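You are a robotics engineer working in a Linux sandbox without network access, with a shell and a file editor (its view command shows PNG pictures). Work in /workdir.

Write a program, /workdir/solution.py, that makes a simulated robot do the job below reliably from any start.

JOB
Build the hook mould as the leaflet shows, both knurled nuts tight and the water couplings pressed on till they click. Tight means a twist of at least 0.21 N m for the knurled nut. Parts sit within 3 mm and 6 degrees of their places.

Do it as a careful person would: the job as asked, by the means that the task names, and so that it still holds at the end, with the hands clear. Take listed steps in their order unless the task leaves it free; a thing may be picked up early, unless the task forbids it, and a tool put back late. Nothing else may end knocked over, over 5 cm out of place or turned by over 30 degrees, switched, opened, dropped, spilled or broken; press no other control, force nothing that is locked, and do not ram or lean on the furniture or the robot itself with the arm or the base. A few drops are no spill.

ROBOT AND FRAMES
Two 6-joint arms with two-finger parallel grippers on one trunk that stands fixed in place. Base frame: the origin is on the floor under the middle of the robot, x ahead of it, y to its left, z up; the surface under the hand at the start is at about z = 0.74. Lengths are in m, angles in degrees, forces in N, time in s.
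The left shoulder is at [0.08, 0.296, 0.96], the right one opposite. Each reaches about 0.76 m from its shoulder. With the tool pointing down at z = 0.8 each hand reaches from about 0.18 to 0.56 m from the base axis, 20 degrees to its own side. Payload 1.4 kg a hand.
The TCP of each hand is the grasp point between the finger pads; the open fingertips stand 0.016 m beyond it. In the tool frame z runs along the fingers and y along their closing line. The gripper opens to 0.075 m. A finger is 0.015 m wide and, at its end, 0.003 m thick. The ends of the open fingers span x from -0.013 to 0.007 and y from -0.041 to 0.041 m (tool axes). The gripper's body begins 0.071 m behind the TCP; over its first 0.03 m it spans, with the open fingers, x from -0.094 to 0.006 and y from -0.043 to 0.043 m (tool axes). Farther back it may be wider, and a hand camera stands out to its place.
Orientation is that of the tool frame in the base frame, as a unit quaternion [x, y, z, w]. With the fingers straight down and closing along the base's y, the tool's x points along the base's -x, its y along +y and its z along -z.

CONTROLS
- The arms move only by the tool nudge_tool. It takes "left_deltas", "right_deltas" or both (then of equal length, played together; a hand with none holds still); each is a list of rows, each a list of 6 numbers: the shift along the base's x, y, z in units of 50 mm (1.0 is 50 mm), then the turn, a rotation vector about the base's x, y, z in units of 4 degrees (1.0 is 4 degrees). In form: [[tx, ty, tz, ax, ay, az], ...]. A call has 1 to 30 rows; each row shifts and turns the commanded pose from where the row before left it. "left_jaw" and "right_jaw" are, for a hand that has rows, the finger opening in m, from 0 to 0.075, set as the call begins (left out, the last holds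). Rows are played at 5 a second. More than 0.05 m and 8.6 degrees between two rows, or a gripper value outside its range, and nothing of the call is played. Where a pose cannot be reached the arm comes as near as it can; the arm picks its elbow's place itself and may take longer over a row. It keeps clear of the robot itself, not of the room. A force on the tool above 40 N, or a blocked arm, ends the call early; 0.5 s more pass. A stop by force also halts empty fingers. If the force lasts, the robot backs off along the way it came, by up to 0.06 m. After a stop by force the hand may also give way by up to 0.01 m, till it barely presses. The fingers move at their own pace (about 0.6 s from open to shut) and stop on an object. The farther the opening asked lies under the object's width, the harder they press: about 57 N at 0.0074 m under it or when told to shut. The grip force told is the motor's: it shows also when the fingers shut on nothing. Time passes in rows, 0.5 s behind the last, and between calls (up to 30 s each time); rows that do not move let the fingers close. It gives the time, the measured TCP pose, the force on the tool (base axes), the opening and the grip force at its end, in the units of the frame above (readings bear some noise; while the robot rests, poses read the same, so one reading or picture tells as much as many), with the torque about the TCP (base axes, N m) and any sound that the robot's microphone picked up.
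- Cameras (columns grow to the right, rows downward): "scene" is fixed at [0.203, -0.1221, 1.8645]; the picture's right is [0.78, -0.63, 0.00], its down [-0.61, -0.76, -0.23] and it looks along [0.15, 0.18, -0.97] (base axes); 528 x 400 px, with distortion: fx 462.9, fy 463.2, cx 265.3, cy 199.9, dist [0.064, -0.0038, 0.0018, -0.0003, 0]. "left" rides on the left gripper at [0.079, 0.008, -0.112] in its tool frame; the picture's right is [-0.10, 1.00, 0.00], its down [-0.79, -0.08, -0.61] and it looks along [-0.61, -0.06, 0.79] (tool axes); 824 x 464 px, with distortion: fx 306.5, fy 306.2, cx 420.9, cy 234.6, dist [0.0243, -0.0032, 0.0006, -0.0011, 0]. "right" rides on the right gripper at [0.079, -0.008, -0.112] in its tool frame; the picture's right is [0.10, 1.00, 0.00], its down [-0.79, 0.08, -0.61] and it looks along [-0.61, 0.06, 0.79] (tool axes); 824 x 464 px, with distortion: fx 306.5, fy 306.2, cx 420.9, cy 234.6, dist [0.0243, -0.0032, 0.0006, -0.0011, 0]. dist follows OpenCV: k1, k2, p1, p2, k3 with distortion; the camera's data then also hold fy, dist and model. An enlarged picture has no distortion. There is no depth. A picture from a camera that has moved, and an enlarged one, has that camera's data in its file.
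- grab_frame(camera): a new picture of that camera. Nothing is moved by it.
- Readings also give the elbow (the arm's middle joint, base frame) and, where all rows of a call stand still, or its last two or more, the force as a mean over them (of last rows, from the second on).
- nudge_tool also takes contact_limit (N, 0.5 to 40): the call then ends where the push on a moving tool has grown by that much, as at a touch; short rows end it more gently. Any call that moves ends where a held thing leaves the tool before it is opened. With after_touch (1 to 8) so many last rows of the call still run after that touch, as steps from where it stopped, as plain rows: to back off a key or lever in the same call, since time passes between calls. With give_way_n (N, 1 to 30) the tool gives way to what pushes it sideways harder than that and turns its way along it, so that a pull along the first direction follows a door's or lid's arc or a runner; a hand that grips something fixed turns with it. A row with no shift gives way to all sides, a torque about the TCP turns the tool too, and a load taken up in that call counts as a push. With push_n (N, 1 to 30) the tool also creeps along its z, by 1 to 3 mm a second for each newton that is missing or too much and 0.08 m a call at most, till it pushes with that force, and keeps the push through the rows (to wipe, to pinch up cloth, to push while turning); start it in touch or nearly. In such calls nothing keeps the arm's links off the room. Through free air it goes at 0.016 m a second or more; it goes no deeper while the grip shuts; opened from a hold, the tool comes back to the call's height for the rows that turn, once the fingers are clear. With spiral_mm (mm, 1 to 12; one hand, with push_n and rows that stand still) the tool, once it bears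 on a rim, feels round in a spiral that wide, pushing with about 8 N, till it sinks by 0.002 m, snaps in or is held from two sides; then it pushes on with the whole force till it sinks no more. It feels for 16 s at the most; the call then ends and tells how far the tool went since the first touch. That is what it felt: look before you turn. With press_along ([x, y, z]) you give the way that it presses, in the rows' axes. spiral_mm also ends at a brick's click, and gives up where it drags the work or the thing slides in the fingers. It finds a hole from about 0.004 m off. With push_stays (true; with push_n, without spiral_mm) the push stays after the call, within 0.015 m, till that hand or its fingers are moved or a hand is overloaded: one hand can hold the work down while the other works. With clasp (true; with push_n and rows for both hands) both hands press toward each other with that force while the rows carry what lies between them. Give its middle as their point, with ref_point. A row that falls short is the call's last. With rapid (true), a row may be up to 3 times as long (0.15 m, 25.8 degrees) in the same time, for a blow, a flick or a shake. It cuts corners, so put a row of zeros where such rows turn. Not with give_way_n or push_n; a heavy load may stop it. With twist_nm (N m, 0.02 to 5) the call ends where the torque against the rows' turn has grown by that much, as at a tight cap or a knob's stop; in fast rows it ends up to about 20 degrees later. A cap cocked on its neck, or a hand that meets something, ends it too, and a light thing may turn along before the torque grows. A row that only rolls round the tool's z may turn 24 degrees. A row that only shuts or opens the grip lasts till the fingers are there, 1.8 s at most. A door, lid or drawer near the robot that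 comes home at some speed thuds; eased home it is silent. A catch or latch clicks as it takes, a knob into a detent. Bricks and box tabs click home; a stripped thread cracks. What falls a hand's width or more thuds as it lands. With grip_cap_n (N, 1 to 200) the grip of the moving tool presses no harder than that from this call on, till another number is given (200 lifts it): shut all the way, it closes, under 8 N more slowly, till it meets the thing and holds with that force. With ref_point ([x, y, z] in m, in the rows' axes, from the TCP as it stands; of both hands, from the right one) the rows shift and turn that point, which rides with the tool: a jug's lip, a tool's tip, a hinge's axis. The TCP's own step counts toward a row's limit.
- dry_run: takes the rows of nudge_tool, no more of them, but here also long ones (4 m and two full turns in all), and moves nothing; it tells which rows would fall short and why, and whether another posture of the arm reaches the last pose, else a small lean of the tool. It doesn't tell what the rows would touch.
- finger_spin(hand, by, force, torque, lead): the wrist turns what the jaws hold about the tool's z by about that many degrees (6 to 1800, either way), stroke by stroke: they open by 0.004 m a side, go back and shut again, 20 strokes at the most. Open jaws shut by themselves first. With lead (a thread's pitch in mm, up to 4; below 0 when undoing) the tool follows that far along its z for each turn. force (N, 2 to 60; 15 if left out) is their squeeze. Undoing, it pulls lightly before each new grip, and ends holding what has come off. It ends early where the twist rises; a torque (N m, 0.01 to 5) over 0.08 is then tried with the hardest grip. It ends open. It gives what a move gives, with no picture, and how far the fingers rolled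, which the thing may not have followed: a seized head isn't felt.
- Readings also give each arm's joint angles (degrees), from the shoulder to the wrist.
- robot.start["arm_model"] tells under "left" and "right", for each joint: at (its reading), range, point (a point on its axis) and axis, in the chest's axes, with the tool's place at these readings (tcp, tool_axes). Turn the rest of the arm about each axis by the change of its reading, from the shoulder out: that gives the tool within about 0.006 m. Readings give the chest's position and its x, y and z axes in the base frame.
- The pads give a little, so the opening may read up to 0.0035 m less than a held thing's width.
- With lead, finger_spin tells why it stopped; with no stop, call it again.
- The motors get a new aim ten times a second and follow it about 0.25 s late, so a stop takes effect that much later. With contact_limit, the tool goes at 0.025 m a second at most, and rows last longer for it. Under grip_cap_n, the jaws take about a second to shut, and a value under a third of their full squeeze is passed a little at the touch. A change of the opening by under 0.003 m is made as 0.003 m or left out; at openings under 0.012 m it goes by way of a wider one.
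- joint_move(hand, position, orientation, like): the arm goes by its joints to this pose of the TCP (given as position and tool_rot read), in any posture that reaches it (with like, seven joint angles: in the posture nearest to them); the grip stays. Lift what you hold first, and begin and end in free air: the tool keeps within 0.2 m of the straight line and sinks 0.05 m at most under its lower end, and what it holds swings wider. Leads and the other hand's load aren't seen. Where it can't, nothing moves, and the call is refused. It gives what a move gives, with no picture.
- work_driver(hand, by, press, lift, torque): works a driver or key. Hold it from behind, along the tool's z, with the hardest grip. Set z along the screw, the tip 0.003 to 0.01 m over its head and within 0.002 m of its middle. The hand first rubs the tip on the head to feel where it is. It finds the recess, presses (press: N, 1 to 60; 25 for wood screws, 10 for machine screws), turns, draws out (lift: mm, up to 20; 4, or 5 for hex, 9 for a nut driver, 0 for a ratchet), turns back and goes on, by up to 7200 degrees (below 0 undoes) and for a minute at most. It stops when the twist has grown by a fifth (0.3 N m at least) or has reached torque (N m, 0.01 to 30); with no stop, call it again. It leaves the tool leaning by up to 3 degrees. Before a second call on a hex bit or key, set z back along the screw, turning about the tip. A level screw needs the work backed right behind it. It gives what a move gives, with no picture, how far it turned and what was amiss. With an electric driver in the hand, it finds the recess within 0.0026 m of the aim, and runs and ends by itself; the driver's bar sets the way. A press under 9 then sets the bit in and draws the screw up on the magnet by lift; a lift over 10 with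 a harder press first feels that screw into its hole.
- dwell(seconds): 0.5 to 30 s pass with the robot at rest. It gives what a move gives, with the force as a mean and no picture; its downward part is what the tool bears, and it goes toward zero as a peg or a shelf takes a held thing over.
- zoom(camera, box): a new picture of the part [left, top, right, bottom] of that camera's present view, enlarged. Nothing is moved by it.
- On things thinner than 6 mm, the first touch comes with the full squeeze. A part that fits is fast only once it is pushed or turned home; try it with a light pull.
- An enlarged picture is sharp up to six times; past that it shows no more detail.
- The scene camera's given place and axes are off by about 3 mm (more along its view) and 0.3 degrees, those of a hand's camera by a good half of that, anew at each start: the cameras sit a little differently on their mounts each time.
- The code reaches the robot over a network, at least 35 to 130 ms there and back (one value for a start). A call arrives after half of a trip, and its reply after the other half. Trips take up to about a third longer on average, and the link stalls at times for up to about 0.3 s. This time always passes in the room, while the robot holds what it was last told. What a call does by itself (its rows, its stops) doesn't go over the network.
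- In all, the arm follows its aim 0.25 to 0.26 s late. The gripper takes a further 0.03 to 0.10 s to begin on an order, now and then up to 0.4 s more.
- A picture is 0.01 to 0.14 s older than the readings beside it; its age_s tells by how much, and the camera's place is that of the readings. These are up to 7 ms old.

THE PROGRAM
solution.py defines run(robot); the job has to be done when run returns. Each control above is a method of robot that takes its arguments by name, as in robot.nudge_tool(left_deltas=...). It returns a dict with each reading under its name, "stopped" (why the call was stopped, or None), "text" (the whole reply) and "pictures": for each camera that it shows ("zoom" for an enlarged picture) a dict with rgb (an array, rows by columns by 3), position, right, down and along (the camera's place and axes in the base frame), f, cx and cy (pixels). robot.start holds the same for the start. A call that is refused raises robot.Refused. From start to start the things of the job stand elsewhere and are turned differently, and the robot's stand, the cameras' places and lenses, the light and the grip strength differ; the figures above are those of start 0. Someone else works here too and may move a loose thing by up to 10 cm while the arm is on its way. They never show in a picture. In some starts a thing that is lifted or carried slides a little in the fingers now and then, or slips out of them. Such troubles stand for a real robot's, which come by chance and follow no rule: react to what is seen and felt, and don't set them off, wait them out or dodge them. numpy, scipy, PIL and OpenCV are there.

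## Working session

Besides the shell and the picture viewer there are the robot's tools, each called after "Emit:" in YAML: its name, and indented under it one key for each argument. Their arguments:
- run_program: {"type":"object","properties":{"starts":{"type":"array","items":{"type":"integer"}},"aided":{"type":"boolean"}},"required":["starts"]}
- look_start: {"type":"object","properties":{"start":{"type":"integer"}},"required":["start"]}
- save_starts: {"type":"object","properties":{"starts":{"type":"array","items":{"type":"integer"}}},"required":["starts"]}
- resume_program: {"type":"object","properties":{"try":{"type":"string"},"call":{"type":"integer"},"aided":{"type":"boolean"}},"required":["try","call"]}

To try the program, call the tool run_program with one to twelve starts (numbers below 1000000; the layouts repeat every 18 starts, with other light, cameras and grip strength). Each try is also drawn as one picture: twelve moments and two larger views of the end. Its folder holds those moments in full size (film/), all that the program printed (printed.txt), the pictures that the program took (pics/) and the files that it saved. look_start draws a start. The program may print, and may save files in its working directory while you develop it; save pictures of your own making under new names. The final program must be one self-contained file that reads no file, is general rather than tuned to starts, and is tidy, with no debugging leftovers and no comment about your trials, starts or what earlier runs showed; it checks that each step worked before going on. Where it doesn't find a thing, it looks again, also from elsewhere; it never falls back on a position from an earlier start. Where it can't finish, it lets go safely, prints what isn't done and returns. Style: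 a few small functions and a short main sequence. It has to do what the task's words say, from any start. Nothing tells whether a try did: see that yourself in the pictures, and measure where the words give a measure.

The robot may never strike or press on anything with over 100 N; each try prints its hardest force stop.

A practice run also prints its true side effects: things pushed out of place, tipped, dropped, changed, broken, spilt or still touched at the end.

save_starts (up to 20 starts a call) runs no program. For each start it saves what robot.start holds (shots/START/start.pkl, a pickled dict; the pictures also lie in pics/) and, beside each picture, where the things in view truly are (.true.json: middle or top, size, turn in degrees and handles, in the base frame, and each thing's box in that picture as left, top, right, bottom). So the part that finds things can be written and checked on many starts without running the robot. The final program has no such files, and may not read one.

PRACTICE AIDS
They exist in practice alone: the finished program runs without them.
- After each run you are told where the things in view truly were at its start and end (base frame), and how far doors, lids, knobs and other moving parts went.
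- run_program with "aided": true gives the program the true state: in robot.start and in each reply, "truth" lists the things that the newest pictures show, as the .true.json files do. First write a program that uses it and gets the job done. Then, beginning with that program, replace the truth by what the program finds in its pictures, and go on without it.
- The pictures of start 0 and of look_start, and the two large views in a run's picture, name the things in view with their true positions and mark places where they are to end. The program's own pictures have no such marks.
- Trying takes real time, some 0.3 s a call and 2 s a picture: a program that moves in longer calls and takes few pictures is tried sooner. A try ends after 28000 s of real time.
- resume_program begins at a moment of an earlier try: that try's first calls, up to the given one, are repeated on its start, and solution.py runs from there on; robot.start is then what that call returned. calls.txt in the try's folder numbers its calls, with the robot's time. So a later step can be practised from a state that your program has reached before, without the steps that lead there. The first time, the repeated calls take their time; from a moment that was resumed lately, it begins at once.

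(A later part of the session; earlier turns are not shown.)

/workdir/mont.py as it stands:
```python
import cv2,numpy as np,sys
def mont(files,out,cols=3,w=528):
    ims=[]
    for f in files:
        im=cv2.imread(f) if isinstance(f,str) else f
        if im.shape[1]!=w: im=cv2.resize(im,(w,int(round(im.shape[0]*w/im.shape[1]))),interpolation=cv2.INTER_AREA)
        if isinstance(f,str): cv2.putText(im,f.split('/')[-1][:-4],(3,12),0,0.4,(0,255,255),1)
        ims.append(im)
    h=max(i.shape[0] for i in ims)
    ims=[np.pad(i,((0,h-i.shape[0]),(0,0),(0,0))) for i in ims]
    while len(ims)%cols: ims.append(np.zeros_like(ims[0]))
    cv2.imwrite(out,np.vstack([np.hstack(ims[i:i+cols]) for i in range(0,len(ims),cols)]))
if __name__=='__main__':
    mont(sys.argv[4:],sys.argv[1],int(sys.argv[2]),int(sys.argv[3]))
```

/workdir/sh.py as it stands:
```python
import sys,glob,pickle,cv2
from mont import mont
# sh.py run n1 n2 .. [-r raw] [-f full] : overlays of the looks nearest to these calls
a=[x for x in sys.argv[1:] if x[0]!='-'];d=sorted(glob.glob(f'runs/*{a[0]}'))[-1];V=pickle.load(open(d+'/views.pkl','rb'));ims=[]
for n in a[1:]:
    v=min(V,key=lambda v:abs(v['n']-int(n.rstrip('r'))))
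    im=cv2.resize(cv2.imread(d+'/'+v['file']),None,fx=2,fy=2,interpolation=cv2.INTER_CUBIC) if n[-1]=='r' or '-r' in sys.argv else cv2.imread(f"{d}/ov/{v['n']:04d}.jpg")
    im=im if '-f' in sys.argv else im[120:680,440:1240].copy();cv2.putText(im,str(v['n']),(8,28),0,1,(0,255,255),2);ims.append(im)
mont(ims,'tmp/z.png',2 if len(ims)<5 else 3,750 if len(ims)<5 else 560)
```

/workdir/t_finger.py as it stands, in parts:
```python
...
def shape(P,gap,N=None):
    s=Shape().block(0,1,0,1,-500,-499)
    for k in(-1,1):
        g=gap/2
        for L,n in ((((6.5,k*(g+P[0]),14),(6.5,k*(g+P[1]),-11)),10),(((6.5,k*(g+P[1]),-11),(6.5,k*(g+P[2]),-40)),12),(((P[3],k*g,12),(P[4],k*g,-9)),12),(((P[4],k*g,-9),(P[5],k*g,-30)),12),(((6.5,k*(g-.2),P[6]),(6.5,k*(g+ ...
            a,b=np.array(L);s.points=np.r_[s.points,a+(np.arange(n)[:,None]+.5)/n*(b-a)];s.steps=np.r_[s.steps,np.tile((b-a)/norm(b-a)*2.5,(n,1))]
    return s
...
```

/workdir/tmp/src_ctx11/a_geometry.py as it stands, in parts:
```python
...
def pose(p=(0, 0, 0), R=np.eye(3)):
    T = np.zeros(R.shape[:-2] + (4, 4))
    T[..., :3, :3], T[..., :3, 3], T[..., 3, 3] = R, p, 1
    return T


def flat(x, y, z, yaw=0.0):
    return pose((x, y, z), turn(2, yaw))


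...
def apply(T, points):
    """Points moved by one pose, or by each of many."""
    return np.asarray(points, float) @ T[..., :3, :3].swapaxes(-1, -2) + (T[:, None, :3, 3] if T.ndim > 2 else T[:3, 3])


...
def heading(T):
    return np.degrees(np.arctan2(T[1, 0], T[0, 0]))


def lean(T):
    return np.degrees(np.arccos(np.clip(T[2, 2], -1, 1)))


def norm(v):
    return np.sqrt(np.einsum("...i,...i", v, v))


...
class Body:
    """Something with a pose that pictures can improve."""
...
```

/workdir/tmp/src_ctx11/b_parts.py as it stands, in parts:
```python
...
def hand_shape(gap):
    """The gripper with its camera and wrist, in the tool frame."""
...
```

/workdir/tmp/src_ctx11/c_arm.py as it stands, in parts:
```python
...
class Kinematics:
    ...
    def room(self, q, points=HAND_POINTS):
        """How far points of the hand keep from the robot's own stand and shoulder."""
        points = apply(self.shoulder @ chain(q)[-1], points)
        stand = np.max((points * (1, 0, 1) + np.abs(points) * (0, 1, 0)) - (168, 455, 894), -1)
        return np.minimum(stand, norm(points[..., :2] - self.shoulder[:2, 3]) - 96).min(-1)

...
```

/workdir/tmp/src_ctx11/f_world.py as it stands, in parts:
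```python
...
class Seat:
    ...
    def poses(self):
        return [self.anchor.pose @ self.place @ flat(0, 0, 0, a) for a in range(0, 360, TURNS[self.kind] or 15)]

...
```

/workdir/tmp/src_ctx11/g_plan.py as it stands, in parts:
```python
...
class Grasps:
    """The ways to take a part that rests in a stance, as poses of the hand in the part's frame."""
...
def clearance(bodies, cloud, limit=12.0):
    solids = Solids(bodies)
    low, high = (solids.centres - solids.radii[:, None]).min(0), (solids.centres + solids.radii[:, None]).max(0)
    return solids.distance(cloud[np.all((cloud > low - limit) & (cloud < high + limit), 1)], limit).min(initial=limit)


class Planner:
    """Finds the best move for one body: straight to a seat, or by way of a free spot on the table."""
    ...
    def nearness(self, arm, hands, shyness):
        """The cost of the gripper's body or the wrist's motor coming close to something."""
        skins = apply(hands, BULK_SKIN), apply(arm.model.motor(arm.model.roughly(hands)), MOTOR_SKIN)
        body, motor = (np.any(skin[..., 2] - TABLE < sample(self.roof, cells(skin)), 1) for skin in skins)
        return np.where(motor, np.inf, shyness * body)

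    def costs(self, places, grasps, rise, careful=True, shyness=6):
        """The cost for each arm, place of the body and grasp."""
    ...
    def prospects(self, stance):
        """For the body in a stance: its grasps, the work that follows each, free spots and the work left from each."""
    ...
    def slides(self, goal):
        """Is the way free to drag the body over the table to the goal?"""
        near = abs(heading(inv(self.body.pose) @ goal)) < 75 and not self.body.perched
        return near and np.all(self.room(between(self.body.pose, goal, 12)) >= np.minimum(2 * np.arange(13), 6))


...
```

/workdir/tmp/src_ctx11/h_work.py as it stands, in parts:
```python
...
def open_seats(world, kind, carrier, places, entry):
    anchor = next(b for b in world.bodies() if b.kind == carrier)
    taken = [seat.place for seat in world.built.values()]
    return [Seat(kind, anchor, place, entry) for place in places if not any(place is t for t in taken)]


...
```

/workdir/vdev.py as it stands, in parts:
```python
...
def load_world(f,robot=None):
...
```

```bash
cd /workdir && cat src/h_work.py
```

```text
# ---------------------------------------------------------------- handling parts

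def travel(world, arm, T, jaw=None):
    """Go to a pose (or to joint angles) round all obstacles, once the other arm is out of the way."""
    for other in world.arms:
        if other is not arm and norm(other.aim - parking(other)) > 1:
            other.play(route(world, other, parking(other), other.gap))
    if np.abs(arm.aim - arm.q).max() > (6 if arm.held else 2):
        arm.aim = arm.q
    path = route(world, arm, arm.model.joints(T) if T.ndim == 2 else T, max(arm.gap, jaw or 0))
    arm.play([q + (arm.aim - arm.q) * bool(arm.held) for q in path], jaw=jaw, rest=1)


def parking(arm):
    return np.array([30 * arm.side, -20, 75, 85, 0, 0.0])


def miss(arm, T):
    """How far the fingers, or the ends of what they hold, are off sideways, and how far too high."""
    span = min(arm.held.shape.high[:2].max(), 106) * (TURNS[arm.held.kind] > 0) if arm.held else 10
    point = (arm.grip if arm.held else PAD)[:3, 3]
    shift = apply(arm.pose, point) - apply(T, point)
    return norm(shift[:2]) + span * np.radians(abs(heading(arm.pose @ inv(T)))), shift[2]


def settle(arm, T, tolerance, tries=7):
    """Work the soft arm onto a pose, but ease off if something holds it up. Gives how far off it stays."""
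    goal, sag = arm.model.joints(T), arm.aim - arm.q
    for _ in range(tries):
        aside, above = miss(arm, T)
        if aside < tolerance and abs(above) < tolerance + 0.5:
            break
        if np.abs(arm.aim - arm.q - sag).max() > 4 + (arm.held.shape.high[0] / 20 if arm.held else 0):
            NOTE("PRINT held up", arm.aim - arm.q, sag, aside, above)  #D
            arm.play([arm.q + sag], step=15)
            break
        arm.play([arm.aim + (goal - arm.q) * (1 if norm(goal - arm.q) > 1.5 else 0.8)], step=15)
    return np.abs(miss(arm, T)).max()


def glance(world, arm):
    """Take in a new picture; if that fails, once more with less trust in the arm."""
    view = arm.look()
    view.good = world.update(view)
    if not view.good and view.edges > 120:
        arm.model.loosen(0.7)
        view.good = world.update(view)
    return view


def survey(world, arm, attempt):
    """Look over the arm's side of the table, each attempt from slightly different places."""
    views = []
    try:
        for x, y, yaw in ((250, 90, 0), (250, 370, 0), (380, 390, 0), (430, 420, -90), (430, 220, -90), (360, 110, 0)):
            T = flat(x + 10 * attempt, (y - 35 * attempt) * arm.side, 980, yaw * arm.side) @ DOWN
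            arm.play([arm.model.joints(T)], jaw=0)
            views.append(arm.look())
        arm.play([parking(arm)])
    except Trouble as trouble:
        print(trouble)
        return False
    return world.calibrate([views[i] for i in (5, 1, 2, 0, 4, 3)])


def pick(world, move):
    arm, body = move.arm, move.body
    planned, gap = body.pose, move.width + 11
    travel(world, arm, raised(planned @ move.grasp, HOVER), jaw=gap)
    body.sigma, (foreseen,) = max(body.sigma, 2.5), strain(arm, planned[None] @ move.grasp, HOVER)
    view = glance(world, arm)
    if not world.confirm(view, body):
        if view.good:
            world.search(view)
        raise Trouble(f"the {body.kind} is not where it was")
    if not TURNS[body.kind] and lean(body.stance) < 1:
        body.pose = pose(body.pose[:3, 3], planned[:3, :3])
    if strain(arm, body.pose[None] @ move.grasp, HOVER)[0] > foreseen + 4:
        raise Trouble(f"the {body.kind} is harder to reach than it seemed")
    for height, tolerance in ((18, 1.5), (0, 0.9)):
        if not TURNS[body.kind] and lean(body.stance) < 1:
            body.pose = pose(body.pose[:3, 3], planned[:3, :3])
        limit = 4.5 + max(height / 4, 3 * (lean(body.stance) > 1))
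        if settle(arm, raised(body.pose @ move.grasp, height), tolerance) > limit:
            raise Trouble(f"the fingers do not get round the {body.kind}")
        if height:
            view = glance(world, arm)
            if body.share is not None and body.share < 0.35 and not arm.model.blind(arm.q):
                world.confirm(view, body)
                raise Trouble(f"the {body.kind} is no longer there")
    arm.jaw(0, GRIP.get(body.kind, 200))
    if not 0.25 * move.width < arm.gap < move.width + 2.5:
        raise Trouble(f"the fingers missed the {body.kind}")
    arm.model.loosen(0.1)
    body.sigma = 2
    view = arm.look()
    world.update(view, hints=[Hint(body, (9, 0.3, 9, 9, 9, 9), inv(move.grasp), view.hand, move.grasp @ PAD)])
    world.loose.remove(body)
    arm.held, arm.grip, arm.fit_share = body, inv(view.hand.pose) @ body.pose, max(body.share or 0, 0.6)
    arm.unloaded = arm.model.errors.copy(), arm.model.doubt.copy()
    arm.model.loosen(0.03 + body.shape.high[0] / 600)


def let_go(world, arm, gap, rise):
    """Open the fingers without a jerk and draw them straight up."""
    arm.play([arm.q], step=15)
    if arm.held:
        arm.held, (arm.model.errors, arm.model.doubt) = None, arm.unloaded
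    arm.jaw(gap)
    T = arm.pose
    arm.play([arm.model.joints(raised(T, h)) for h in np.linspace(0, rise, 5)[1:]], step=15)


def lower(arm, T, top, bottom):
    """Let the held part down from `top` to `bottom` above its place. Gives the height at which it stays."""
    height = top
    while height > bottom:
        height = max(height - (3 if top - height < 8 else 8), bottom)
        arm.play([arm.aim + arm.model.joints(raised(T, height)) - arm.q], step=10)
        NOTE("   lower", height, miss(arm, T))  #D
        if miss(arm, T)[1] > height + 4:
            break
    return miss(arm, T)[1]


def bear(arm, T, loads, step=25):
    """Lean on what is touched, over the pose T, with one load (force and torque in base axes) after another."""
    q = arm.model.joints(raised(T, miss(arm, T)[1]))
    give = leverage(q, arm.grip[:3, 3] if arm.held else (0, 0, 16)) / STIFFNESS[:, None]
    arm.play([q + arm.sag + give @ load for load in np.reshape(loads, (-1, 6))], step)
    return miss(arm, T)


def circling(arm, side, down):
    """Loads that press down while they push round in a circle and twist to and fro."""
    twist = side * 0.07 * bool(arm.held and TURNS[arm.held.kind])
    angles = np.arange(17) * np.pi / 4
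    return [(side * np.cos(a), side * np.sin(a), -down, 0, 0, twist * np.sin(2.5 * a)) for a in angles]


def rub(arm, T):
    """Rub the held part round on what stops it, ever harder, till it sinks or slides too far."""
    start = bear(arm, T, (0, 0, -2.5, 0, 0, 0))[1]
    for side in (0.8, 1.1, 1.4, 1.8, 2.3, 3, 4):
        aside, height = bear(arm, T, circling(arm, side, 2.5))
        NOTE("   rub", side, aside, height)  #D
        if height < start - 2 or aside > 4 + side:
            break
    return bear(arm, T, (0, 0, -2.5, 0, 0, 0))[1] < start - 2


def clicked(arm):
    return max(arm.heard.rfind("snap"), arm.heard.rfind("click")) > arm.heard.rfind("pop")


def press(arm, T, force):
    """Press the held part home, ever harder, till it clicks or the force is reached, as far as the soft arm can."""
    lever = leverage(arm.q, arm.grip[:3, 3])[:, :3]
    force = min(force, 0.13 / norm(lever.T @ np.radians(lever[:, 2] / STIFFNESS)))
    for down in np.linspace(0, force, 4 if force <= 20 else 6)[1:]:
        try:
            bear(arm, T, circling(arm, 1.5, down))
        except Trouble as trouble:
            if "force" not in str(trouble):
                raise
            break
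        NOTE("   press", down, miss(arm, T), arm.heard)  #D
        if clicked(arm):
            break
    return bear(arm, T, (0, 0, 0, 0, 0, 0))[1]


def line_up(world, arm, target, height, tolerance):
    """Bring the held part over its place, by sight."""
    for above in (height + 8, height, height):
        settle(arm, raised(target() @ inv(arm.grip), above), tolerance + (above - height) / 8)
        glance(world, arm)
        NOTE("   lined", above, miss(arm, target() @ inv(arm.grip)))  #D
        if above == height and miss(arm, target() @ inv(arm.grip))[0] < tolerance:
            break
    settle(arm, raised(target() @ inv(arm.grip), height), tolerance)
    arm.sag = arm.aim - arm.q


def put_in(world, move, seat):
    arm, body = move.arm, move.body
    tolerance = PLAY.get(body.kind, 0.9)

    def target():
        return seat.nearest(move.goal)

    settle(arm, raised(arm.pose, 25), 3)
    for attempt in range(4):
        if attempt % 2 == 0:
            side = target() @ inv(arm.grip) @ pose((0, 45 * (body.shape.high[0] > 50), 0))
            arm.model.loosen(attempt / 4)
            travel(world, arm, raised(side, seat.entry + 18))
            glance(world, arm)
        line_up(world, arm, target, seat.entry + 2.5, tolerance)
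        T, arm.heard = target() @ inv(arm.grip), ""
        height = lower(arm, T, seat.entry + 2.5, -4)
        snug = SNUG.get(body.kind, 1)
        while height > snug and rub(arm, T):
            height = lower(arm, T, miss(arm, T)[1], -4)
        if height < snug + 2.5:
            height = press(arm, T, PRESS.get(body.kind, 6))
        NOTE("   ended", height)  #D
        limit = 5.8 if body.shape.high[0] > 50 else 3.2 + 1.2 * attempt + 2 * (body.kind == "spring")
        if clicked(arm) if body.kind == "coupling" else height < seat.lift + limit:
            break
        arm.play([arm.model.joints(raised(T, seat.entry + 8)) + arm.sag], step=10)
    else:
        raise Trouble(f"the {body.kind} does not go in")
    body.pose, world.built[body] = arm.pose @ arm.grip, seat
    body.pose = raised(seat.nearest(body.pose), seat.lift)
    let_go(world, arm, move.width + 7, 45)
    if not inspect(world, arm, body) and body.kind != "coupling":
        del world.built[body]
        body.pose = raised(seat.nearest(body.pose), seat.entry + 5)
        world.lose(body, [body.pose])
        raise Trouble(f"the {body.kind} has not gone right down")


def twist(arm, path, size):
    """Turn the gripped nut along a path, `size` waypoints at a time. Gives how far it went and the last torque."""
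    for k in range(size, len(path) + size - 1, size):
        try:
            arm.play(path[k - size + 1:k + 1], step=26)
        except Trouble:
            return k, 0
        torque = STIFFNESS[5] * (arm.aim - arm.sag - arm.q)[5]
        NOTE("   stroke", k, "gap", arm.gap, torque, arm.aim - arm.sag - arm.q, np.array(arm.reply[arm.name + "_moment"]))  #D
        if torque > TIGHT:
            break
    return k, torque


def screw(world, nut, chance, till=None):
    """Turn a nut down to `till` mm above its seat, or till it is tight. Tells whether it already was."""
    (arm, hands), seat = stroke(world, nut, chance), world.built[nut]
    travel(world, arm, raised(pose(nut.pose[:3, 3]) @ hands[0], 28), jaw=44)
    for count in range(16):
        nut.sigma = 1.5
        if glance(world, arm).good and (nut.share or 0) > 0.4:
            seat.lift = max((inv(seat.nearest(nut.pose)) @ nut.pose)[2, 3], 0)
        nut.pose, nut.sigma = raised(pose(nut.pose[:3, 3] * (1, 1, 0)), seat.nearest(nut.pose)[2, 3] + seat.lift), 0.5
        NOTE("   nut", count, seat.lift)  #D
        if till and seat.lift < till:
            return let_go(world, arm, 44, 30)
        poses = [raised(nut.pose @ H, max(-seat.lift, -k / 30)) for k, H in enumerate(hands)]
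        if not count:
            settle(arm, raised(poses[0], 17), 2.5)
        if settle(arm, poses[0], 1.5) > 4:
            raise Trouble("the fingers do not get round a nut")
        arm.sag = arm.aim - arm.q
        path = [arm.model.joints(T) + arm.sag for T in poses]
        arm.jaw(0)
        if not 25 < arm.gap < 32:
            raise Trouble("the fingers missed a nut")
        k, torque = twist(arm, path, len(path) - 1 if seat.lift > 2.3 else 2)
        if torque > TIGHT and seat.lift < 2.3:
            let_go(world, arm, 44, 30)
            return count == 0 and k <= 4
        arm.play([arm.q + arm.sag], step=15)
        arm.jaw(44)
        arm.play(path[:k][::-1], step=26)
        seat.lift = max(seat.lift - k / 30, 0)
    raise Trouble("a nut does not get tight")


def tighten(world):
    """Bring both nuts near the cover, which one alone would tip; then tighten them in turn till both stay tight."""
    nuts, turns, failures = [b for b in world.built if b.kind == "nut"], 0, 0
    while turns < 10 and failures < 5:
        try:
            if screw(world, nuts[turns % 2], 6 * failures, 2.3 if turns < 2 else None) and turns > 2:
                return True
            turns += 1
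        except Trouble as trouble:
            print(trouble)
            clear_hands(world)
            failures += 1
    return False


def inspect(world, arm, body):
    """Check that a built-in part has gone right down; a plate is looked at from the side."""
    seat = world.built[body]
    for attempt in range(3):
        if attempt or body.shape.high[0] > 50:
            arm, T = lookout(world, body.pose[:3, 3], 210, heading(world.base.pose))
            if not arm:
                continue
            travel(world, arm, T, jaw=70)
        body.sigma = 1.5
        glance(world, arm)
        body.sigma = 0.2
        NOTE("   seated", body.share, seat.rise(body), to_twist(inv(seat.nearest(body.pose)) @ body.pose))  #D
        enough = 0.64 - attempt / 25 if TURNS[body.kind] else 0.45
        if seat.rise(body) < 2.8 + attempt / 2 and (body.share or 0) > enough:
            return True
    return False


def put_down(world, move):
    arm, body = move.arm, move.body
    T = move.goal @ inv(arm.grip)
    if move.drags:
        arm.play([arm.model.joints(P @ inv(arm.grip)) for P in between(body.pose, move.goal, 12)], step=10)
    else:
        settle(arm, raised(arm.pose, 25), 3)
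        travel(world, arm, raised(T, 25))
        glance(world, arm)
        settle(arm, raised(T, 6), 2)
        lower(arm, T, 6, -12)
    body.pose, body.stance, body.sigma, body.perched = arm.pose @ arm.grip, move.stance, 3, False
    body.pose = body.footing() @ body.stance
    world.loose.append(body)
    world.fallen.add(body.kind)
    let_go(world, arm, move.width + 9, 45)
    glance(world, arm)


def clear_hands(world):
    """Open the fingers of the hand at work and lift it."""
    for arm in [a for a in world.arms if norm(a.aim - parking(a)) > 1] * 3:
        try:
            return let_go(world, arm, max(arm.gap + 10, 30), 30)
        except Trouble as trouble:
            print(trouble)


def recover(world, move, slipped):
    """Leave the hand empty and clear of everything after a step has failed."""
    arm, body = move.arm, move.body
    if not slipped:
        world.failures.append((arm, move.origin[0] @ move.grasp))
    if arm.held and not slipped and arm.gap > 0.25 * move.width:
        (move.goal, move.stance), move.drags = move.origin, False
        try:
            return put_down(world, move)
        except Trouble as trouble:
            print(trouble)
    if arm.held:
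        body.pose = arm.pose @ arm.grip
        world.lose(body, [body.pose, raised(move.goal, 20)])
    clear_hands(world)


def hunt(world, kind):
    """Look for a missing part: round the place where it was last, then all over the table."""
    grid = np.array([(x, y, TABLE) for x in (270, 430, 590) for y in range(-525, 526, 150)])
    last = np.r_[world.lost_at.get(kind, world.base.pose[:3, 3])[:2], TABLE]
    around = last + [(0, 0, 0), (0, 0, 0), (-70, 0, 0), (0, -70, 0), (70, 0, 0), (0, 70, 0)]
    for point in [*around, *grid[np.argsort(norm(grid - last))]]:
        arm, T = lookout(world, point, RANDOM.uniform(220, 280) + np.clip(point[0] - 560, 0, 120))
        if arm:
            travel(world, arm, T, jaw=70)
            view = glance(world, arm)
            if view.good:
                world.search(view, kind)
        if any(b.kind == kind for b in world.loose):
            return True
    world.fallen.add(kind)
    world.dropped.setdefault(kind, [])
    return False


TIGHT = 0.35  # N m at the wrist, of which its friction takes less than 0.1
GRIP = {"spring": 20}
PRESS = {"nut": 3, "insert": 20, "runner bar": 20, "spring": 3, "bush": 26, "ring": 20, "coupling": 28}
SNUG = {"insert": 4.7, "runner bar": 4.7, "spring": 4.7, "bush": 8.3, "ring": 4.7, "coupling": 6.5, "nut": 10.5}
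PLAY = {"insert": 0.8, "runner bar": 0.6, "bush": 0.6, "ring": 0.8}
STEPS = (  # part, the part that carries it, its places on that, height above them of the first touch
    ("spacer", "base", [flat(k * POST, 0, 16) for k in (-1, 1)], 82),
    ("ejector plate", "base", [flat(0, 0, 16)], 30),
    ("spring", "base", [flat(k * GUIDE, 0, 26) for k in (-1, 1)], 18),
    ("pocket plate", "base", [flat(0, 0, 46)], 52),
    ("insert", "pocket plate", [flat(x, 0, 10, 180 * (x < 0)) for x in POCKETS], 15),
    ("runner bar", "pocket plate", [flat(0, 0, 10)], 6),
    ("cover plate", "base", [flat(0, 0, 72)], 26),
    ("nut", "base", [flat(k * POST, 0, 84) for k in (-1, 1)], 14),
    ("bush", "cover plate", [flat(0, 0, 0.5)], 11.5),
    ("ring", "bush", [flat(0, 0, 11.5)], 18.5),
    ("coupling", "cover plate", [flat(k * NIPPLE, 0, 12) for k in (-1, 1)], 10),
)


def open_seats(world, kind, carrier, places, entry):
    anchor = next(b for b in world.bodies() if b.kind == carrier)
    taken = [seat.place for seat in world.built.values()]
    return [Seat(kind, anchor, place, entry) for place in places if not any(place is t for t in taken)]


def choose(world, seats):
    goals = [T for seat in seats for T in seat.poses()]
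    bodies = [b for b in world.loose if b.kind == seats[0].kind]
    move = min((Planner(world, b, goals, seats[0].entry + 20).best() for b in bodies), key=lambda m: m.cost)
    if not np.isfinite(move.cost):
        world.loose.remove(move.body)
        world.lose(move.body)
        raise Trouble(f"there is no way to take the {move.body.kind}")
    return move, min(seats, key=lambda s: norm((s.poses()[0] - move.goal)[:3, 3]))


def build(world, step):
    """Put in all parts of one kind, trying again after whatever goes wrong."""
    kind = step[0]
    for _ in range(8 * len(step[2]) + 14):
        seats, move = open_seats(world, *step), None
        if not seats:
            return True
        MARK(world, kind)  #D
        try:
            if not any(b.kind == kind for b in world.loose) and not any(hunt(world, kind) for _ in range(3)):
                print(f"no {kind} was found")
                return False
            move, seat = choose(world, seats)
            PLAN(world, move)  #D
            pick(world, move)
            put_in(world, move, seat) if move.stance is None else put_down(world, move)
            world.failures.clear()
        except (Trouble, np.linalg.LinAlgError) as trouble:
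            print(trouble)
            if move:
                recover(world, move, "left the tool" in str(trouble))
    return False


def assemble(world):
    """Do the leaflet's steps in their order. Gives what is left undone."""
    undone = []
    for k, step in enumerate(STEPS):
        if step[0] == STOP: return MARK(world, STOP)  #D
        if not build(world, step):
            return undone + [f"the {later[0]}" for later in STEPS[k:]]
        if step[0] == "nut" and not tighten(world):
            undone.append("tightening the nuts")
    return undone


def withdraw(world):
    for arm in world.arms:
        try:
            arm.play(route(world, arm, parking(arm), arm.gap) if world.base else [parking(arm)])
        except Trouble as trouble:
            print(trouble)


def run(robot):
    world = World([Arm(robot, name) for name in ("left", "right")])
    withdraw(world)
    if all(any(survey(world, arm, attempt) for attempt in range(4)) for arm in world.arms):
        undone = assemble(world)
    else:
        undone = ["everything, as the mould base was not found"]
    withdraw(world)
    print("Not done: " + ", ".join(undone) if undone else "The mould is built.")
```

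```bash
cd /workdir && cat src/f_world.py src/b_parts.py; cat t_route.py | head -40
```

```text
class World:
    """What the robot believes: the base, the loose things on the table and the parts built in."""

    def __init__(self, arms):
        self.arms, self.base, self.loose, self.built = arms, None, [], {}
        self.table, self.fallen, self.lost_at = np.zeros(GRID.shape[:2], np.uint8), set(), {}
        self.dropped, self.failures = {}, []

    def bodies(self):
        return [self.base, *self.built, *self.loose]

    def missing(self, kind):
        held = [arm.held for arm in self.arms if arm.held]
        return COUNTS[kind] - sum(b.kind == kind for b in self.bodies() + held)

    def cloud(self, without=None):
        """Points on all obstacles. Far places where no table was seen count as the leaflet's slope."""
        unknown = cv2.morphologyEx(np.uint8(GRID[..., 0] > 540) * (1 - self.table), cv2.MORPH_OPEN, np.ones((9, 9)))
        depth = 5 * cv2.distanceTransform(unknown, cv2.DIST_L2, 3)[::2, ::2]
        slope = (GRID[::2, ::2] + depth[..., None] * (0, 0, 1.7))[(depth > 0) & (depth < 130)]
        return np.vstack([slope] + [apply(b.pose, b.shape.skin) for b in self.bodies() if b is not without])

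    def calibrate(self, views):
        """Learn a fresh arm's errors from its views of the base, and find the things in them."""
        best = 0, None, None
        for view in views:
            best = max(best, (*find_base(view), view), key=lambda b: b[0])
            if best[0] > 50:
                break
        merit, seen_from_base, view = best
        if merit < 25:
            return False
        if self.base is None:
            T = view.hand.pose @ inv(seen_from_base)
            self.base = Body("base", flat(*T[:2, 3], TABLE, heading(T)))
        options = [self.base.pose @ flat(0, 0, 0, a) @ seen_from_base for a in (0, 180)]
        self.update(view, min(options, key=lambda T: norm(to_twist(inv(T) @ view.hand.pose))))
        self.search(view)
        done, rest = [view], [v for v in views if v is not view]
        while rest:
            view = min(rest, key=lambda v: min(norm(v.q - d.q) for d in done))
            rest.remove(view)
            if self.update(view):
                self.search(view)
                done.append(view)
        return True

    def update(self, view, start=None, hints=()):
        """Fit the hand, what it holds and everything it sees. Tells whether the picture bears that out."""
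        arm, hand = view.arm, view.hand
        expected, prior, held = arm.model.tool(view.q), arm.model.expect(view.q), [arm.held] if arm.held else []
        hand.pose = expected if start is None else start
        if start is None and np.trace(prior[:3, :3]) > 6 and not held:
            hand.pose = inv(align(view, self.bodies(), [hand], hand.pose, prior)) @ hand.pose
        if start is None and self.astray(view, Hint(hand, prior, expected)):
            arm.model.loosen(0.5)
            prior = arm.model.expect(view.q)
        hints = [Hint(hand, prior, expected), *hints]
        for body in held:
            arm.feel(view)
            hints.append(Hint(body, np.full(6, 0.1), arm.grip, hand))
        bodies = [b for b in self.bodies() if b is self.base or view.covers(b)] + held
        before, eye = {b: b.pose for b in bodies}, view.camera[:3, 3]
        hints += [resting(b, b.sigma, eye) for b in bodies if b in self.loose]
        hints += [self.built[b].hint(b) for b in bodies if b in self.built]
        result = fit([view], bodies, hints, [hand], reaches=(7, 4, 2))
        share, view.edges = result.overall, result.edges
        for body in bodies:
            body.share = result.share[body] if result.seen[body] > min(0.12 * len(body.shape.points), 12) else None
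            if share < 0.45 or result.share[body] < 0.45 or (held and body in self.loose):
                body.pose = before[body]
            elif body in self.loose:
                body.drop(eye)
                body.sigma = 0.6 + np.trace(result.covariance[body][:2, :2] / 2) ** 0.5
        SEEN(self, view, bodies, result, share)  #D
        if share < 0.45:
            return False
        arm.model.learn(view.q, hand.pose, result.covariance[hand])
        self.chart(view)
        return True

    def astray(self, view, hint):
        """Where the mould fits badly, try the hand some way off its expected pose, then the mould shifted on the table.

        Tells whether it was the hand, which is then put there.
        """
        arm, hand, mould, start = view.arm, view.hand, [self.base, *self.built], view.hand.pose
        others = [hand, *self.loose] + [Body(b.kind, start @ arm.grip) for b in [arm.held] if b]
        first, wide = fit([view], mould, [hint], others, (5, 2)), np.diag([3, 3, 3, 0.7, 0.7, 0.7]) ** 2
        slid = carry_twist(inv(self.base.pose) @ start) * (20, 20, 0, 0, 0, 7)
        for doubt in (wide, slid @ slid.T + wide / 9) if first.overall < 0.55 and first.edges > 120 else ():
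            hand.pose = start
            hand.pose = inv(align(view, mould, others, start, doubt)) @ start
            share = fit([view], mould, [Hint(hand, doubt, start)], others, (5, 2)).overall
            NOTE("   astray", first.overall, share, to_twist(inv(start) @ hand.pose))  #D
            if doubt is wide and share > max(first.overall + 0.1, 0.5):
                return True
            if share > max(first.overall + 0.2, 0.58):
                shift = Body("base", start @ inv(hand.pose) @ self.base.pose).footing() @ inv(self.base.pose)
                NOTE("PRINT mould shifted", to_twist(inv(self.base.pose) @ shift @ self.base.pose))  #D
                for body in mould:
                    body.pose = shift @ body.pose
        hand.pose = start
        return False

    def chart(self, view):
        """Mark where the view shows the bare table or a known thing on it."""
        tints = unexplained(view, [view.hand])
        bare = np.uint8(view.near(GRID, 2.5) & (tints_at(view, tints, GRID) == BARE))
        self.table |= cv2.morphologyEx(bare, cv2.MORPH_OPEN, np.ones((5, 5)))
        for body in [self.base, *self.loose]:
            outline = cv2.convexHull(cells(apply(body.pose, np.vstack(body.shape.corners))).round().astype(np.int32))
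            cv2.polylines(cv2.fillConvexPoly(self.table, outline, 1), [outline], True, 1, 5)

    def find(self, view, kinds, near=None, belief=None):
        """The thing of these kinds that the picture shows best besides the known bodies, if any.

        A belief takes part with a head start; a part that fell may lie in any stance, and on other things.
        """
        known, guesses = [*self.bodies(), view.hand], []
        tints = unexplained(view, known)
        for kind in kinds:
            for stance in STANCES[kind] if kind in self.fallen else STANCES[kind][:1]:
                guesses += candidates(view, tints, kind, stance, near)
                if kind in self.dropped:
                    guesses += candidates(view, tints, kind, stance, near, self.relief())
            for T in self.dropped.get(kind, ()):
                if near is None or norm((T[:3, 3] - near)[:2]) < 25:
                    guesses += beneath(view, kind, T)
        found = [(merit(view, tints, body, known), body) for body in guesses]
        if belief:
            twin = Body(belief.kind, belief.pose, belief.stance, perched=belief.perched)
            lenience = 0.17 if belief.shape.high[0] < 50 else 0.05  # a long plate's sides fit even when it has slid
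            found.append((1.12 * merit(view, tints, twin, known, lenience), belief))
        return max([(0, None), *found], key=lambda f: f[0])[1]

    def relief(self):
        """How high the known things stand on each cell of GRID."""
        points = np.vstack([apply(b.pose, b.shape.skin) for b in self.bodies()])
        return cv2.morphologyEx(heights(points), cv2.MORPH_CLOSE, np.ones((3, 3)))

    def search(self, view, wanted=None):
        """Look again at the things that fit badly, forget those that are gone, and look for the missing."""
        for body in [b for b in self.loose if b.share is not None and b.share < 0.6 and view.near(b.pose[:3, 3], 1.7)]:
            self.loose.remove(body)
            tints = unexplained(view, [*self.bodies(), view.hand])
            if likeness(view, tints, body.shape, body.stance, body.footing()[None], 100)[0] > 0.33:
                near = body.footing()[:3, 3] if body.share > 0.35 or COUNTS[body.kind] > 1 else None
                self.loose.append(self.find(view, lookalikes(body.kind, wanted), near, body) or body)
            else:
                self.lost_at[body.kind] = body.pose[:3, 3]
                self.table[norm(GRID - body.footing()[:3, 3]) < 30 + body.shape.high[0]] = 0
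        for kind in SHAPES:
            rivals = [kind, "wooden block"] if kind == "insert" else [kind]
            while self.missing(kind) > 0 and (body := self.find(view, [k for k in rivals if self.missing(k) > 0])):
                self.loose.append(body)
        for body in self.loose:
            body.share = None

    def confirm(self, view, body):
        """Does a close view show the body about as it is believed to lie? If not, the belief is replaced."""
        self.loose.remove(body)
        doubtful = COUNTS[body.kind] == 1 and (body.share or 0) < 0.6
        best = self.find(view, lookalikes(body.kind), None if doubtful else body.footing()[:3, 3], body)
        if best and best.kind == body.kind and best.stance is body.stance and best.perched == body.perched:
            yaw = yaw_between(best, body)
            if abs(yaw) < 8 and norm(best.pose[:3, 3] - body.pose[:3, 3]) < 12:
                yaw += heading(body.footing()) - heading(best.footing())
                body.pose, best = best.footing() @ flat(0, 0, 0, yaw) @ body.stance, body
        self.loose.append(best) if best else self.lose(body)
        return best is body

    def lose(self, body, dropped=()):
        """Note where a part was last, and from which poses it may have dropped; it may now lie in any stance."""
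        self.lost_at[body.kind] = body.pose[:3, 3]
        self.fallen.add(body.kind)
        if dropped:
            self.dropped[body.kind] = dropped


def lookalikes(kind, wanted=None):
    """The kinds for which a thing may have been taken by mistake."""
    tint = SHAPES[kind].tint
    return [k for k, shape in SHAPES.items() if shape.tint == tint and (k in (kind, wanted) or tint == BLUE)]


def yaw_between(a, b):
    period = (TURNS[a.kind] or 1e-3) if lean(a.stance) < 1 else 360
    return (heading(a.footing()) - heading(b.footing()) + period / 2) % period - period / 2


class Seat:
    """Where a part belongs on an anchor, and how far above that it first meets a post, pin or rim."""

    def __init__(self, kind, anchor, place, entry):
        self.kind, self.anchor, self.place, self.entry = kind, anchor, place, entry
        self.lift = 9 if kind == "nut" else 0

    def poses(self):
        return [self.anchor.pose @ self.place @ flat(0, 0, 0, a) for a in range(0, 360, TURNS[self.kind] or 15)]

    def nearest(self, T):
        """The one of the seat's equivalent poses that is most like T."""
        place, period = self.anchor.pose @ self.place, TURNS[self.kind] or 1e-3
        return place @ flat(0, 0, 0, round(heading(inv(place) @ T) / period) * period)

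    def rise(self, body):
        """How far the body's highest corner stands above its place."""
        T = inv(self.nearest(body.pose)) @ body.pose
        return T[2, 3] - self.lift + np.abs(T[2, :2]) @ body.shape.high[:2]

    def hint(self, body):
        size = body.shape.high[:2].max()
        doubt = 0.4, 0.4, body.sigma, 50 * body.sigma / size, 50 * body.sigma / size, 20 / size
        return Hint(body, doubt, inv(self.anchor.pose) @ raised(self.nearest(body.pose), self.lift), self.anchor)


# ---------------------------------------------------------------- the parts (origin: middle of the underside)

POST, GUIDE, NIPPLE = 106, 49, 58
POCKETS = (-69, -29, 29, 69)
PINS = ((-63, 8.5), (-23, 8.5), (23, -8.5), (63, -8.5))
HOOK = [(-13.3, 16.9), (-3.4, 20.7), (6, 17), (7.7, 6.7), (2.5, 3.6), (0.4, 6.4), (3.5, 8.6), (2.4, 13.9),
        (-3.5, 16.3), (-9.8, 13.8), (-9.9, -3.9), (13, -9.5), (14.9, -12.5), (14.6, -16.5), (12, -19.3),
        (-12.5, -21.3), (-15.3, -19.2)]


def make_shapes():
    base, ejector, cover = Shape().box(262, 80, 16), Shape(RED).box(176, 50, 10), Shape().box(242, 56, 12)
    pocket = Shape().block(-121, 121, -28, 28, 0, 10).frame(242, 56, 0, 16)
    spacer = Shape().box(30, 56, 30).circle(0, 0, 6.6, 30)
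    runner = Shape().box(14, 48, 16, 0.45)
    for k in (-1, 1):
        base.rod(k * POST, 0, 6, 16, 83, [16]).rod(k * POST, 0, 5.2, 83, 96.5).circle(k * POST, 0, 4, 98)
        base.rod(k * GUIDE, 0, 4, 16, 40, [16]).circle(k * GUIDE, 0, 2.2, 44).rod(k * POST, k * 19, 2.5, 16, 22)
        spacer.circle(0, k * 19, 3.1, 30)
        ejector.circle(k * GUIDE, 0, 4.5, 10)
        pocket.block(-121, 121, k * 24.5, k * 28, 10, 16).circle(k * POST, 0, 6.6, 16)
        for x0, x1 in ((7.5, 10.5), (47.5, 50.5), (87.5, 121)):
            pocket.block(k * x0, k * x1, -28, 28, 10, 16)
        runner.line((-7, 2 * k, 16), (7, 2 * k, 16))
        cover.circle(k * POST, 0, 6.6, 12).rod(k * NIPPLE, 0, 3.6, 12, 20, [12], BRASS).circle(k * NIPPLE, 0, 2, 22)
    for x, y in PINS:
        ejector.rod(x, y, 2, 10, 53, tint=UNSEEN)
        pocket.circle(x, y, 2.6, 10)
    for x in (0, *POCKETS):
        pocket.outline(rectangle(x, 37 if x else 15, 49), 16).outline(rectangle(x, 37 if x else 15, 49), 10)
    insert = Shape(BRASS).box(36, 48, 16, 0.35).circle(-6.1, -8.4, 2.55, 16).outline(HOOK, 16.1)
    return {
        "base": base, "pocket plate": pocket, "cover plate": cover.circle(0, 0, 6.6, 12), "ejector plate": ejector,
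        "spacer": spacer, "insert": insert.outline([(-9.3, -12.5), (9.4, -13.1), (9.4, -15.6), (-9.3, -15.3)], 16.1),
        "wooden block": Shape(BRASS).box(40, 40, 20).circle(0, 0, 7, 20),
        "ring": Shape().rod(0, 0, 23, 0, 10, [0, 10]).circle(0, 0, 11.7, 10),
        "runner bar": runner,
        "coupling": Shape(BLUE).rod(0, 0, 9, 0, 16.2, [0, 16.2]).circle(0, 0, 4.2, 0)
        .rod(0, 0, 8.5, 16.2, 17.4, tint=BRASS).rod(0, 0, 4.1, 20, 33.7, tint=BRASS).circle(0, 0, 3.6, 33.7),
        "nut": Shape(BRASS).rod(0, 0, 14.9, 3.5, 14, [3.5, 14]).rod(0, 0, 10, 0, 3.5).circle(0, 0, 5.2, 14),
        "bush": Shape().rod(0, 0, 11, 11.5, 28, [11.5, 28]).rod(0, 0, 5.8, 0, 11.5, [0.3]).circle(0, 0, 9.3, 29.7),
        "spring": Shape(BLUE).rod(0, 0, 7.8, 1.2, 18.8, [1.2, 18.8]).circle(0, 0, 5.5, 18.8),
    }


@functools.lru_cache(maxsize=None)
def hand_shape(gap):
    """The gripper with its camera and wrist, in the tool frame."""
    hand = Shape().block(-94, 8, -45, 45, -105, -70).block(-85, 5, -38, 38, -210, -105)
    hand.block(5, 94, -22, 22, -140, -116)
    sections = ((16, -5, 3), (-9, -31, 7.5), (-54, -90, 26))
    for k in (-1, 1):
        for piece in (sections[:2], sections[1:]):
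            hand.solid([(x, k * (gap / 2 + y), z) for z, back, width in piece for x in (back, 7) for y in (0, width)])
        hand.block(-94, 8, k * gap / 2, k * (gap / 2 + 28), -75, -54)
    return hand


def finger_outline(gap):
    """The fingers' outlines as their own camera sees them."""
    fingers = Shape().block(0, 1, 0, 1, -201, -200)
    for k in (-1, 1):
        for path in (((7.5, 2.15, 12.1), (7.5, 6.55, -12.9), (7.5, 18.6, -41.9)), ((7.5, -0.2, 13.2), (7.5, 1.8, 13.2)),
                     ((-10.8, 0, 10.1), (-25.4, 0, -10.9), (-38.6, 0, -31.9))):
            fingers.line(*[(x, k * (gap / 2 + y), z) for x, y, z in path])
    return fingers


SHAPES, MOTOR = make_shapes(), Shape().rod(0, 0, 32, 35, 99)
COUNTS = dict.fromkeys(SHAPES, 1) | {"spacer": 2, "spring": 2, "insert": 4, "nut": 2, "coupling": 2}
TURNS = dict.fromkeys(SHAPES, 180) | dict.fromkeys(("ring", "nut", "bush", "spring", "coupling"), 0) | {"insert": 360}
WAISTS = {"spacer": 15, "insert": 8, "runner bar": 8, "spring": 9.5, "nut": 8.7, "bush": 19.7, "ring": 5,
          "coupling": 11}
UPRIGHT = np.eye(4)


def stances(kind):
    """The ways in which a thing can rest on the table; the usual one comes first."""
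    if kind not in WAISTS:
        return [UPRIGHT]
    rolls = {"spacer": [(0, 90), (1, 90)], "spring": [(1, 90)], "coupling": [(1, 90)], "ring": [(1, 90)],
             "runner bar": [(1, 90), (1, 180), (0, 90)], "insert": [(1, 180), (1, 90), (1, -90), (0, 90), (0, -90)]}
    turned = [pose(R=turn(*roll)) @ pose((0, 0, -WAISTS[kind])) for roll in rolls.get(kind, [(1, 90), (1, 180)])]
    turned = [raised(T, -apply(T, np.vstack(SHAPES[kind].corners))[:, 2].min()) for T in turned]
    return turned + [UPRIGHT] if kind == "coupling" else [UPRIGHT] + turned


STANCES = {kind: stances(kind) for kind in SHAPES}
from vdev import *
import sys
np.set_printoptions(precision=1,suppress=True,linewidth=150)
class Rb:
    start=pickle.load(open('shots/0/start.pkl','rb'))
def world_at(run,n):
    d='runs/'+run;V=pickle.load(open(d+'/views.pkl','rb'));v=min(V,key=lambda v:abs(v['n']-n))
    m=max(k for k in (int(f.split('_')[-1][:-4]) for f in glob.glob(d+'/w_*.pkl')) if k<=n)
    w=load_world(f'{d}/w_{m}.pkl',Rb);F=[f for f in pickle.load(open(d+'/ft.pkl','rb')) if f[0]<=n]
    for a in w.arms:
        f=[f for f in F if f[1]==a.name][-1];a.aim,a.q=f[2],f[3]
    a=[a for a in w.arms if a.name==v['arm']][0];a.gap=v['gap']
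    return w,a,v
if __name__=='__main__':
    w,a,v=world_at('038_start25',1275)
    print([(k,p[:3,3].round()) for k,p,s in v['bodies']])
    P=route(w,a,parking(a),a.gap);print(a.q,*P,sep='\n')
    cloud=w.cloud()
    for p,q in zip([a.q]+P,P):
        for x in np.linspace(p,q,12):
            T=a.model.tool(x);print(x,apply(T,(0,0,16)),round(clearance([Body('hand',T,shape=hand_shape(25))],cloud,40.0),1))
```

```bash
cd /workdir && cat > t_blk2.py <<'E'
from t_route import *
w=load_world('runs/051_start307/w_116.pkl',Rb)
b=Body('ejector plate',flat(522.5+23.7,16.8+19.4,740,92+heading(w.base.pose)+95));w.loose.append(b)
print(w.base.pose[:2,3],heading(w.base.pose),heading(b.pose),[(x.kind,x.pose[:2,3].round(),round(heading(x.pose))) for x in w.loose if norm(x.pose[:2,3]-b.pose[:2,3])<250])
seats=open_seats(w,*STEPS[1]);G=Grasps(b.kind,b.stance);p=Planner(w,b,seats[0].poses(),50)
c0=p.costs(b.pose[None],G,HOVER,False)
rows=[]
for a in range(2):
  for n in np.nonzero(np.isfinite(c0[a,0]))[0]:
    H=b.pose@G.pose[n];arm=w.arms[a]
    wide,shut=(Body('hand',H,shape=hand_shape(round(G.width[n]+g))) for g in (8,0))
    own=apply(b.pose,b.shape.skin)
    rows.append((G.width[n],arm.name,round(c0[a,0,n],1),(G.pose[n]@PAD)[:2,3].round(),round(180-lean(H)),round(heading(H)),p.nearness(arm,H[None],6)[0],round(clearance([wide,shut],p.cloud,4.0),1),round(clearance([wide],own,3.5),1)))
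import collections
print(collections.Counter((r[0],r[1]) for r in rows))
rows.sort(key=lambda r:-min(r[-1],r[-2]))
for r in rows[:25]:print(r)
E
python t_blk2.py; python sh.py 051_start307 116 -f; ls runs/051_start307/ | head -30
```

```text
[410.6  -2.4] 81.41236982592683 -91.58763017407318 [('cover plate', array([ 527., -211.]), 89), ('wooden block', array([320., -29.]), 86), ('insert', array([530., 168.]), 164), ('runner bar', array([628., -92.]), 147), ('spring', array([ 635., -195.]), 5), ('pocket plate', array([612., 109.]), 88), ('coupling', array([466., 270.]), -176), ('ejector plate', array([546.,  36.]), -92)]
Counter({(np.int64(4), 'left'): 46, (np.int64(4), 'right'): 39, (np.int64(53), 'left'): 4, (np.int64(50), 'left'): 1, (np.int64(53), 'right'): 1})
(np.int64(4), 'left', np.float64(6.3), array([-63.,   8.]), 30, 118, np.float64(0.0), np.float64(4.0), np.float64(3.5))
(np.int64(4), 'left', np.float64(1.3), array([-63.,   8.]), 30, 148, np.float64(0.0), np.float64(4.0), np.float64(3.5))
(np.int64(4), 'left', np.float64(1.3), array([-63.,   8.]), 40, 118, np.float64(0.0), np.float64(4.0), np.float64(3.5))
(np.int64(4), 'left', np.float64(1.2), array([-63.,   8.]), 40, 148, np.float64(0.0), np.float64(4.0), np.float64(3.5))
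(np.int64(4), 'left', np.float64(2.6), array([-63.,   8.]), 40, -152, np.float64(0.0), np.float64(4.0), np.float64(3.5))
(np.int64(4), 'left', np.float64(1.7), array([-63.,   8.]), 48, 118, np.float64(0.0), np.float64(4.0), np.float64(3.5))
(np.int64(4), 'left', np.float64(1.7), array([-63.,   8.]), 48, 148, np.float64(0.0), np.float64(4.0), np.float64(3.5))
(np.int64(4), 'left', np.float64(2.0), array([-63.,   8.]), 48, -152, np.float64(0.0), np.float64(4.0), np.float64(3.5))
(np.int64(4), 'left', np.float64(2.1), array([-63.,   8.]), 54, 118, np.float64(0.0), np.float64(4.0), np.float64(3.5))
(np.int64(4), 'left', np.float64(2.1), array([-63.,   8.]), 54, 148, np.float64(0.0), np.float64(4.0), np.float64(3.5))
(np.int64(4), 'left', np.float64(4.7), array([-23.,   8.]), 30, 148, np.float64(6.0), np.float64(3.6), np.float64(3.5))
(np.int64(4), 'left', np.float64(1.6), array([-23.,   8.]), 40, 118, np.float64(0.0), np.float64(4.0), np.float64(3.5))
(np.int64(4), 'left', np.float64(1.3), array([-23.,   8.]), 40, 178, np.float64(6.0), np.float64(4.0), np.float64(3.5))
(np.int64(4), 'left', np.float64(1.7), array([-23.,   8.]), 48, 178, np.float64(6.0), np.float64(4.0), np.float64(3.5))
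(np.int64(4), 'left', np.float64(6.7), array([-23.,   8.]), 48, -152, np.float64(0.0), np.float64(4.0), np.float64(3.5))
(np.int64(4), 'left', np.float64(2.1), array([-23.,   8.]), 54, 178, np.float64(6.0), np.float64(4.0), np.float64(3.5))
(np.int64(4), 'left', np.float64(2.9), array([-23.,   8.]), 54, -152, np.float64(6.0), np.float64(4.0), np.float64(3.5))
(np.int64(4), 'left', np.float64(1.6), array([23., -8.]), 40, 118, np.float64(0.0), np.float64(4.0), np.float64(3.5))
(np.int64(4), 'left', np.float64(1.7), array([23., -8.]), 40, 178, np.float64(0.0), np.float64(4.0), np.float64(3.5))
(np.int64(4), 'left', np.float64(1.7), array([23., -8.]), 48, 118, np.float64(0.0), np.float64(4.0), np.float64(3.5))
(np.int64(4), 'left', np.float64(1.7), array([23., -8.]), 48, 178, np.float64(0.0), np.float64(4.0), np.float64(3.5))
(np.int64(4), 'left', np.float64(2.1), array([23., -8.]), 54, 118, np.float64(0.0), np.float64(4.0), np.float64(3.5))
(np.int64(4), 'left', np.float64(2.1), array([23., -9.]), 54, 178, np.float64(0.0), np.float64(4.0), np.float64(3.5))
(np.int64(4), 'left', np.float64(3.4), array([63., -8.]), 40, 118, np.float64(6.0), np.float64(4.0), np.float64(3.5))
(np.int64(4), 'left', np.float64(1.8), array([63., -8.]), 40, 148, np.float64(0.0), np.float64(4.0), np.float64(3.5))
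calls.txt
film
film.png
ft.pkl
log.txt
ov
pics
printed.txt
solution.py
views.pkl
w_109.pkl
w_114.pkl
w_116.pkl
w_118.pkl
w_120.pkl
w_122.pkl
w_124.pkl
w_126.pkl
w_128.pkl
w_130.pkl
w_132.pkl
w_134.pkl
w_136.pkl
w_138.pkl
w_140.pkl
w_142.pkl
w_144.pkl
w_146.pkl
w_148.pkl
w_150.pkl
```

```bash
cd /workdir && cat > t_blk3.py <<'E'
from t_route import *
w=load_world('runs/051_start307/w_116.pkl',Rb)
b=Body('ejector plate',flat(522.5+23.7,16.8+19.4,740,92+heading(w.base.pose)+95));w.loose.append(b)
seats=open_seats(w,*STEPS[1]);G=Grasps(b.kind,b.stance);p=Planner(w,b,seats[0].poses(),50)
take=p.costs(b.pose[None],G,HOVER)+G.cost
print('take',np.isfinite(take).sum(),take.min(),'stance same',b.stance is STANCES[b.kind][0])
again,then,later,spots,left=p.prospects(0)
print(len(spots),np.isfinite(left).sum(),left.min())
sl=np.array([p.slides(s) for s in spots]);print('slides',sl.sum())
for s,l,k in zip(spots,left,sl):
    if k:print(s[:2,3],heading(s),l)
print(p.room(b.pose[None]))
E
python t_blk3.py; python - <<'E'
import sys;sys.path.insert(0,'/workdir')
E
grep -n "class Body" -A32 src/*.py | head -60
```

```text
take 64 12.16900855363588 stance same False
226 226 1.3548287493537392
slides 26
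[511.3  27.1] -93.45496866791565 15.862046781038215
[511.1  26.3] -95.38201295871322 18.762718021516378
[525.3  29. ] -89.74251031162208 28.834104957026007
[506.1  31.1] -98.67208156650696 11.184130622687
[514.7  34. ] -101.98289617264325 11.589525692657723
[535.4  31.2] -89.89113362319486 32.5855378910665
[536.9  17.7] -93.31103921368054 32.557900103213804
[514.1  16.7] -103.16023300738823 10.740361547529341
[534.  38.] -81.14029909140554 11.222670793872016
[541.7  15.1] -84.59866474383433 32.64536674340818
[535.3  36.1] -91.3767846930627 32.609386594663405
[516.   15.9] -79.72311336028278 10.45969760655235
[534.4  28.8] -83.47956768792983 16.38872890143204
[514.3  13.3] -89.16734215508139 13.952557974507018
[542.6  28.9] -89.38868849768247 32.71413474483453
[539.2  37.1] -86.47774419061358 32.690035017197076
[505.9  37.5] -95.6744292620079 12.21582813045607
[534.5  39.5] -97.68325231002424 32.61562498057263
[507.1  26.4] -95.2466397526369 13.497416641837503
[511.8  26.3] -86.46733009040967 10.710233678781563
[495.6  20.6] -96.61641605345818 10.53001079082427
[515.   22.9] -97.15684545809796 16.931335509452953
[522.    9.5] -91.84049368738478 32.24160721143966
[533.4  38.3] -84.25402628196798 13.138429757210833
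[536.9  21.3] -79.83090363168051 13.911951881056387
[531.   34.6] -80.75691204312469 10.995843724871172
[7.5]
src/a_geometry.py:162:class Body:
src/a_geometry.py-163-    """Something with a pose that pictures can improve."""
src/a_geometry.py-164-
src/a_geometry.py-165-    def __init__(self, kind, T, stance=np.eye(4), shape=None, perched=False):
src/a_geometry.py-166-        self.kind, self.pose, self.stance, self.shape = kind, T, stance, shape or SHAPES[kind]
src/a_geometry.py-167-        self.sigma, self.share, self.perched = 3.0, None, perched
src/a_geometry.py-168-
src/a_geometry.py-169-    def footing(self):
src/a_geometry.py-170-        """The frame under a body that rests in its stance: level on the table, unless it is perched on something."""
src/a_geometry.py-171-        T = self.pose @ inv(self.stance)
src/a_geometry.py-172-        return T if self.perched else flat(*T[:2, 3], TABLE, heading(T))
src/a_geometry.py-173-
src/a_geometry.py-174-    def drop(self, eye):
src/a_geometry.py-175-        """Shift the body along the line of sight till it rests on its footing."""
src/a_geometry.py-176-        ray, height = self.pose[:3, 3] - eye, (self.pose @ inv(self.stance) - self.footing())[2, 3]
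src/a_geometry.py-177-        self.pose = pose(-ray * height * ray[2] / (ray[2] ** 2 + 0.05 * ray @ ray)) @ self.pose
src/a_geometry.py-178-        self.pose = self.footing() @ self.stance
src/a_geometry.py-179-
src/a_geometry.py-180-
```

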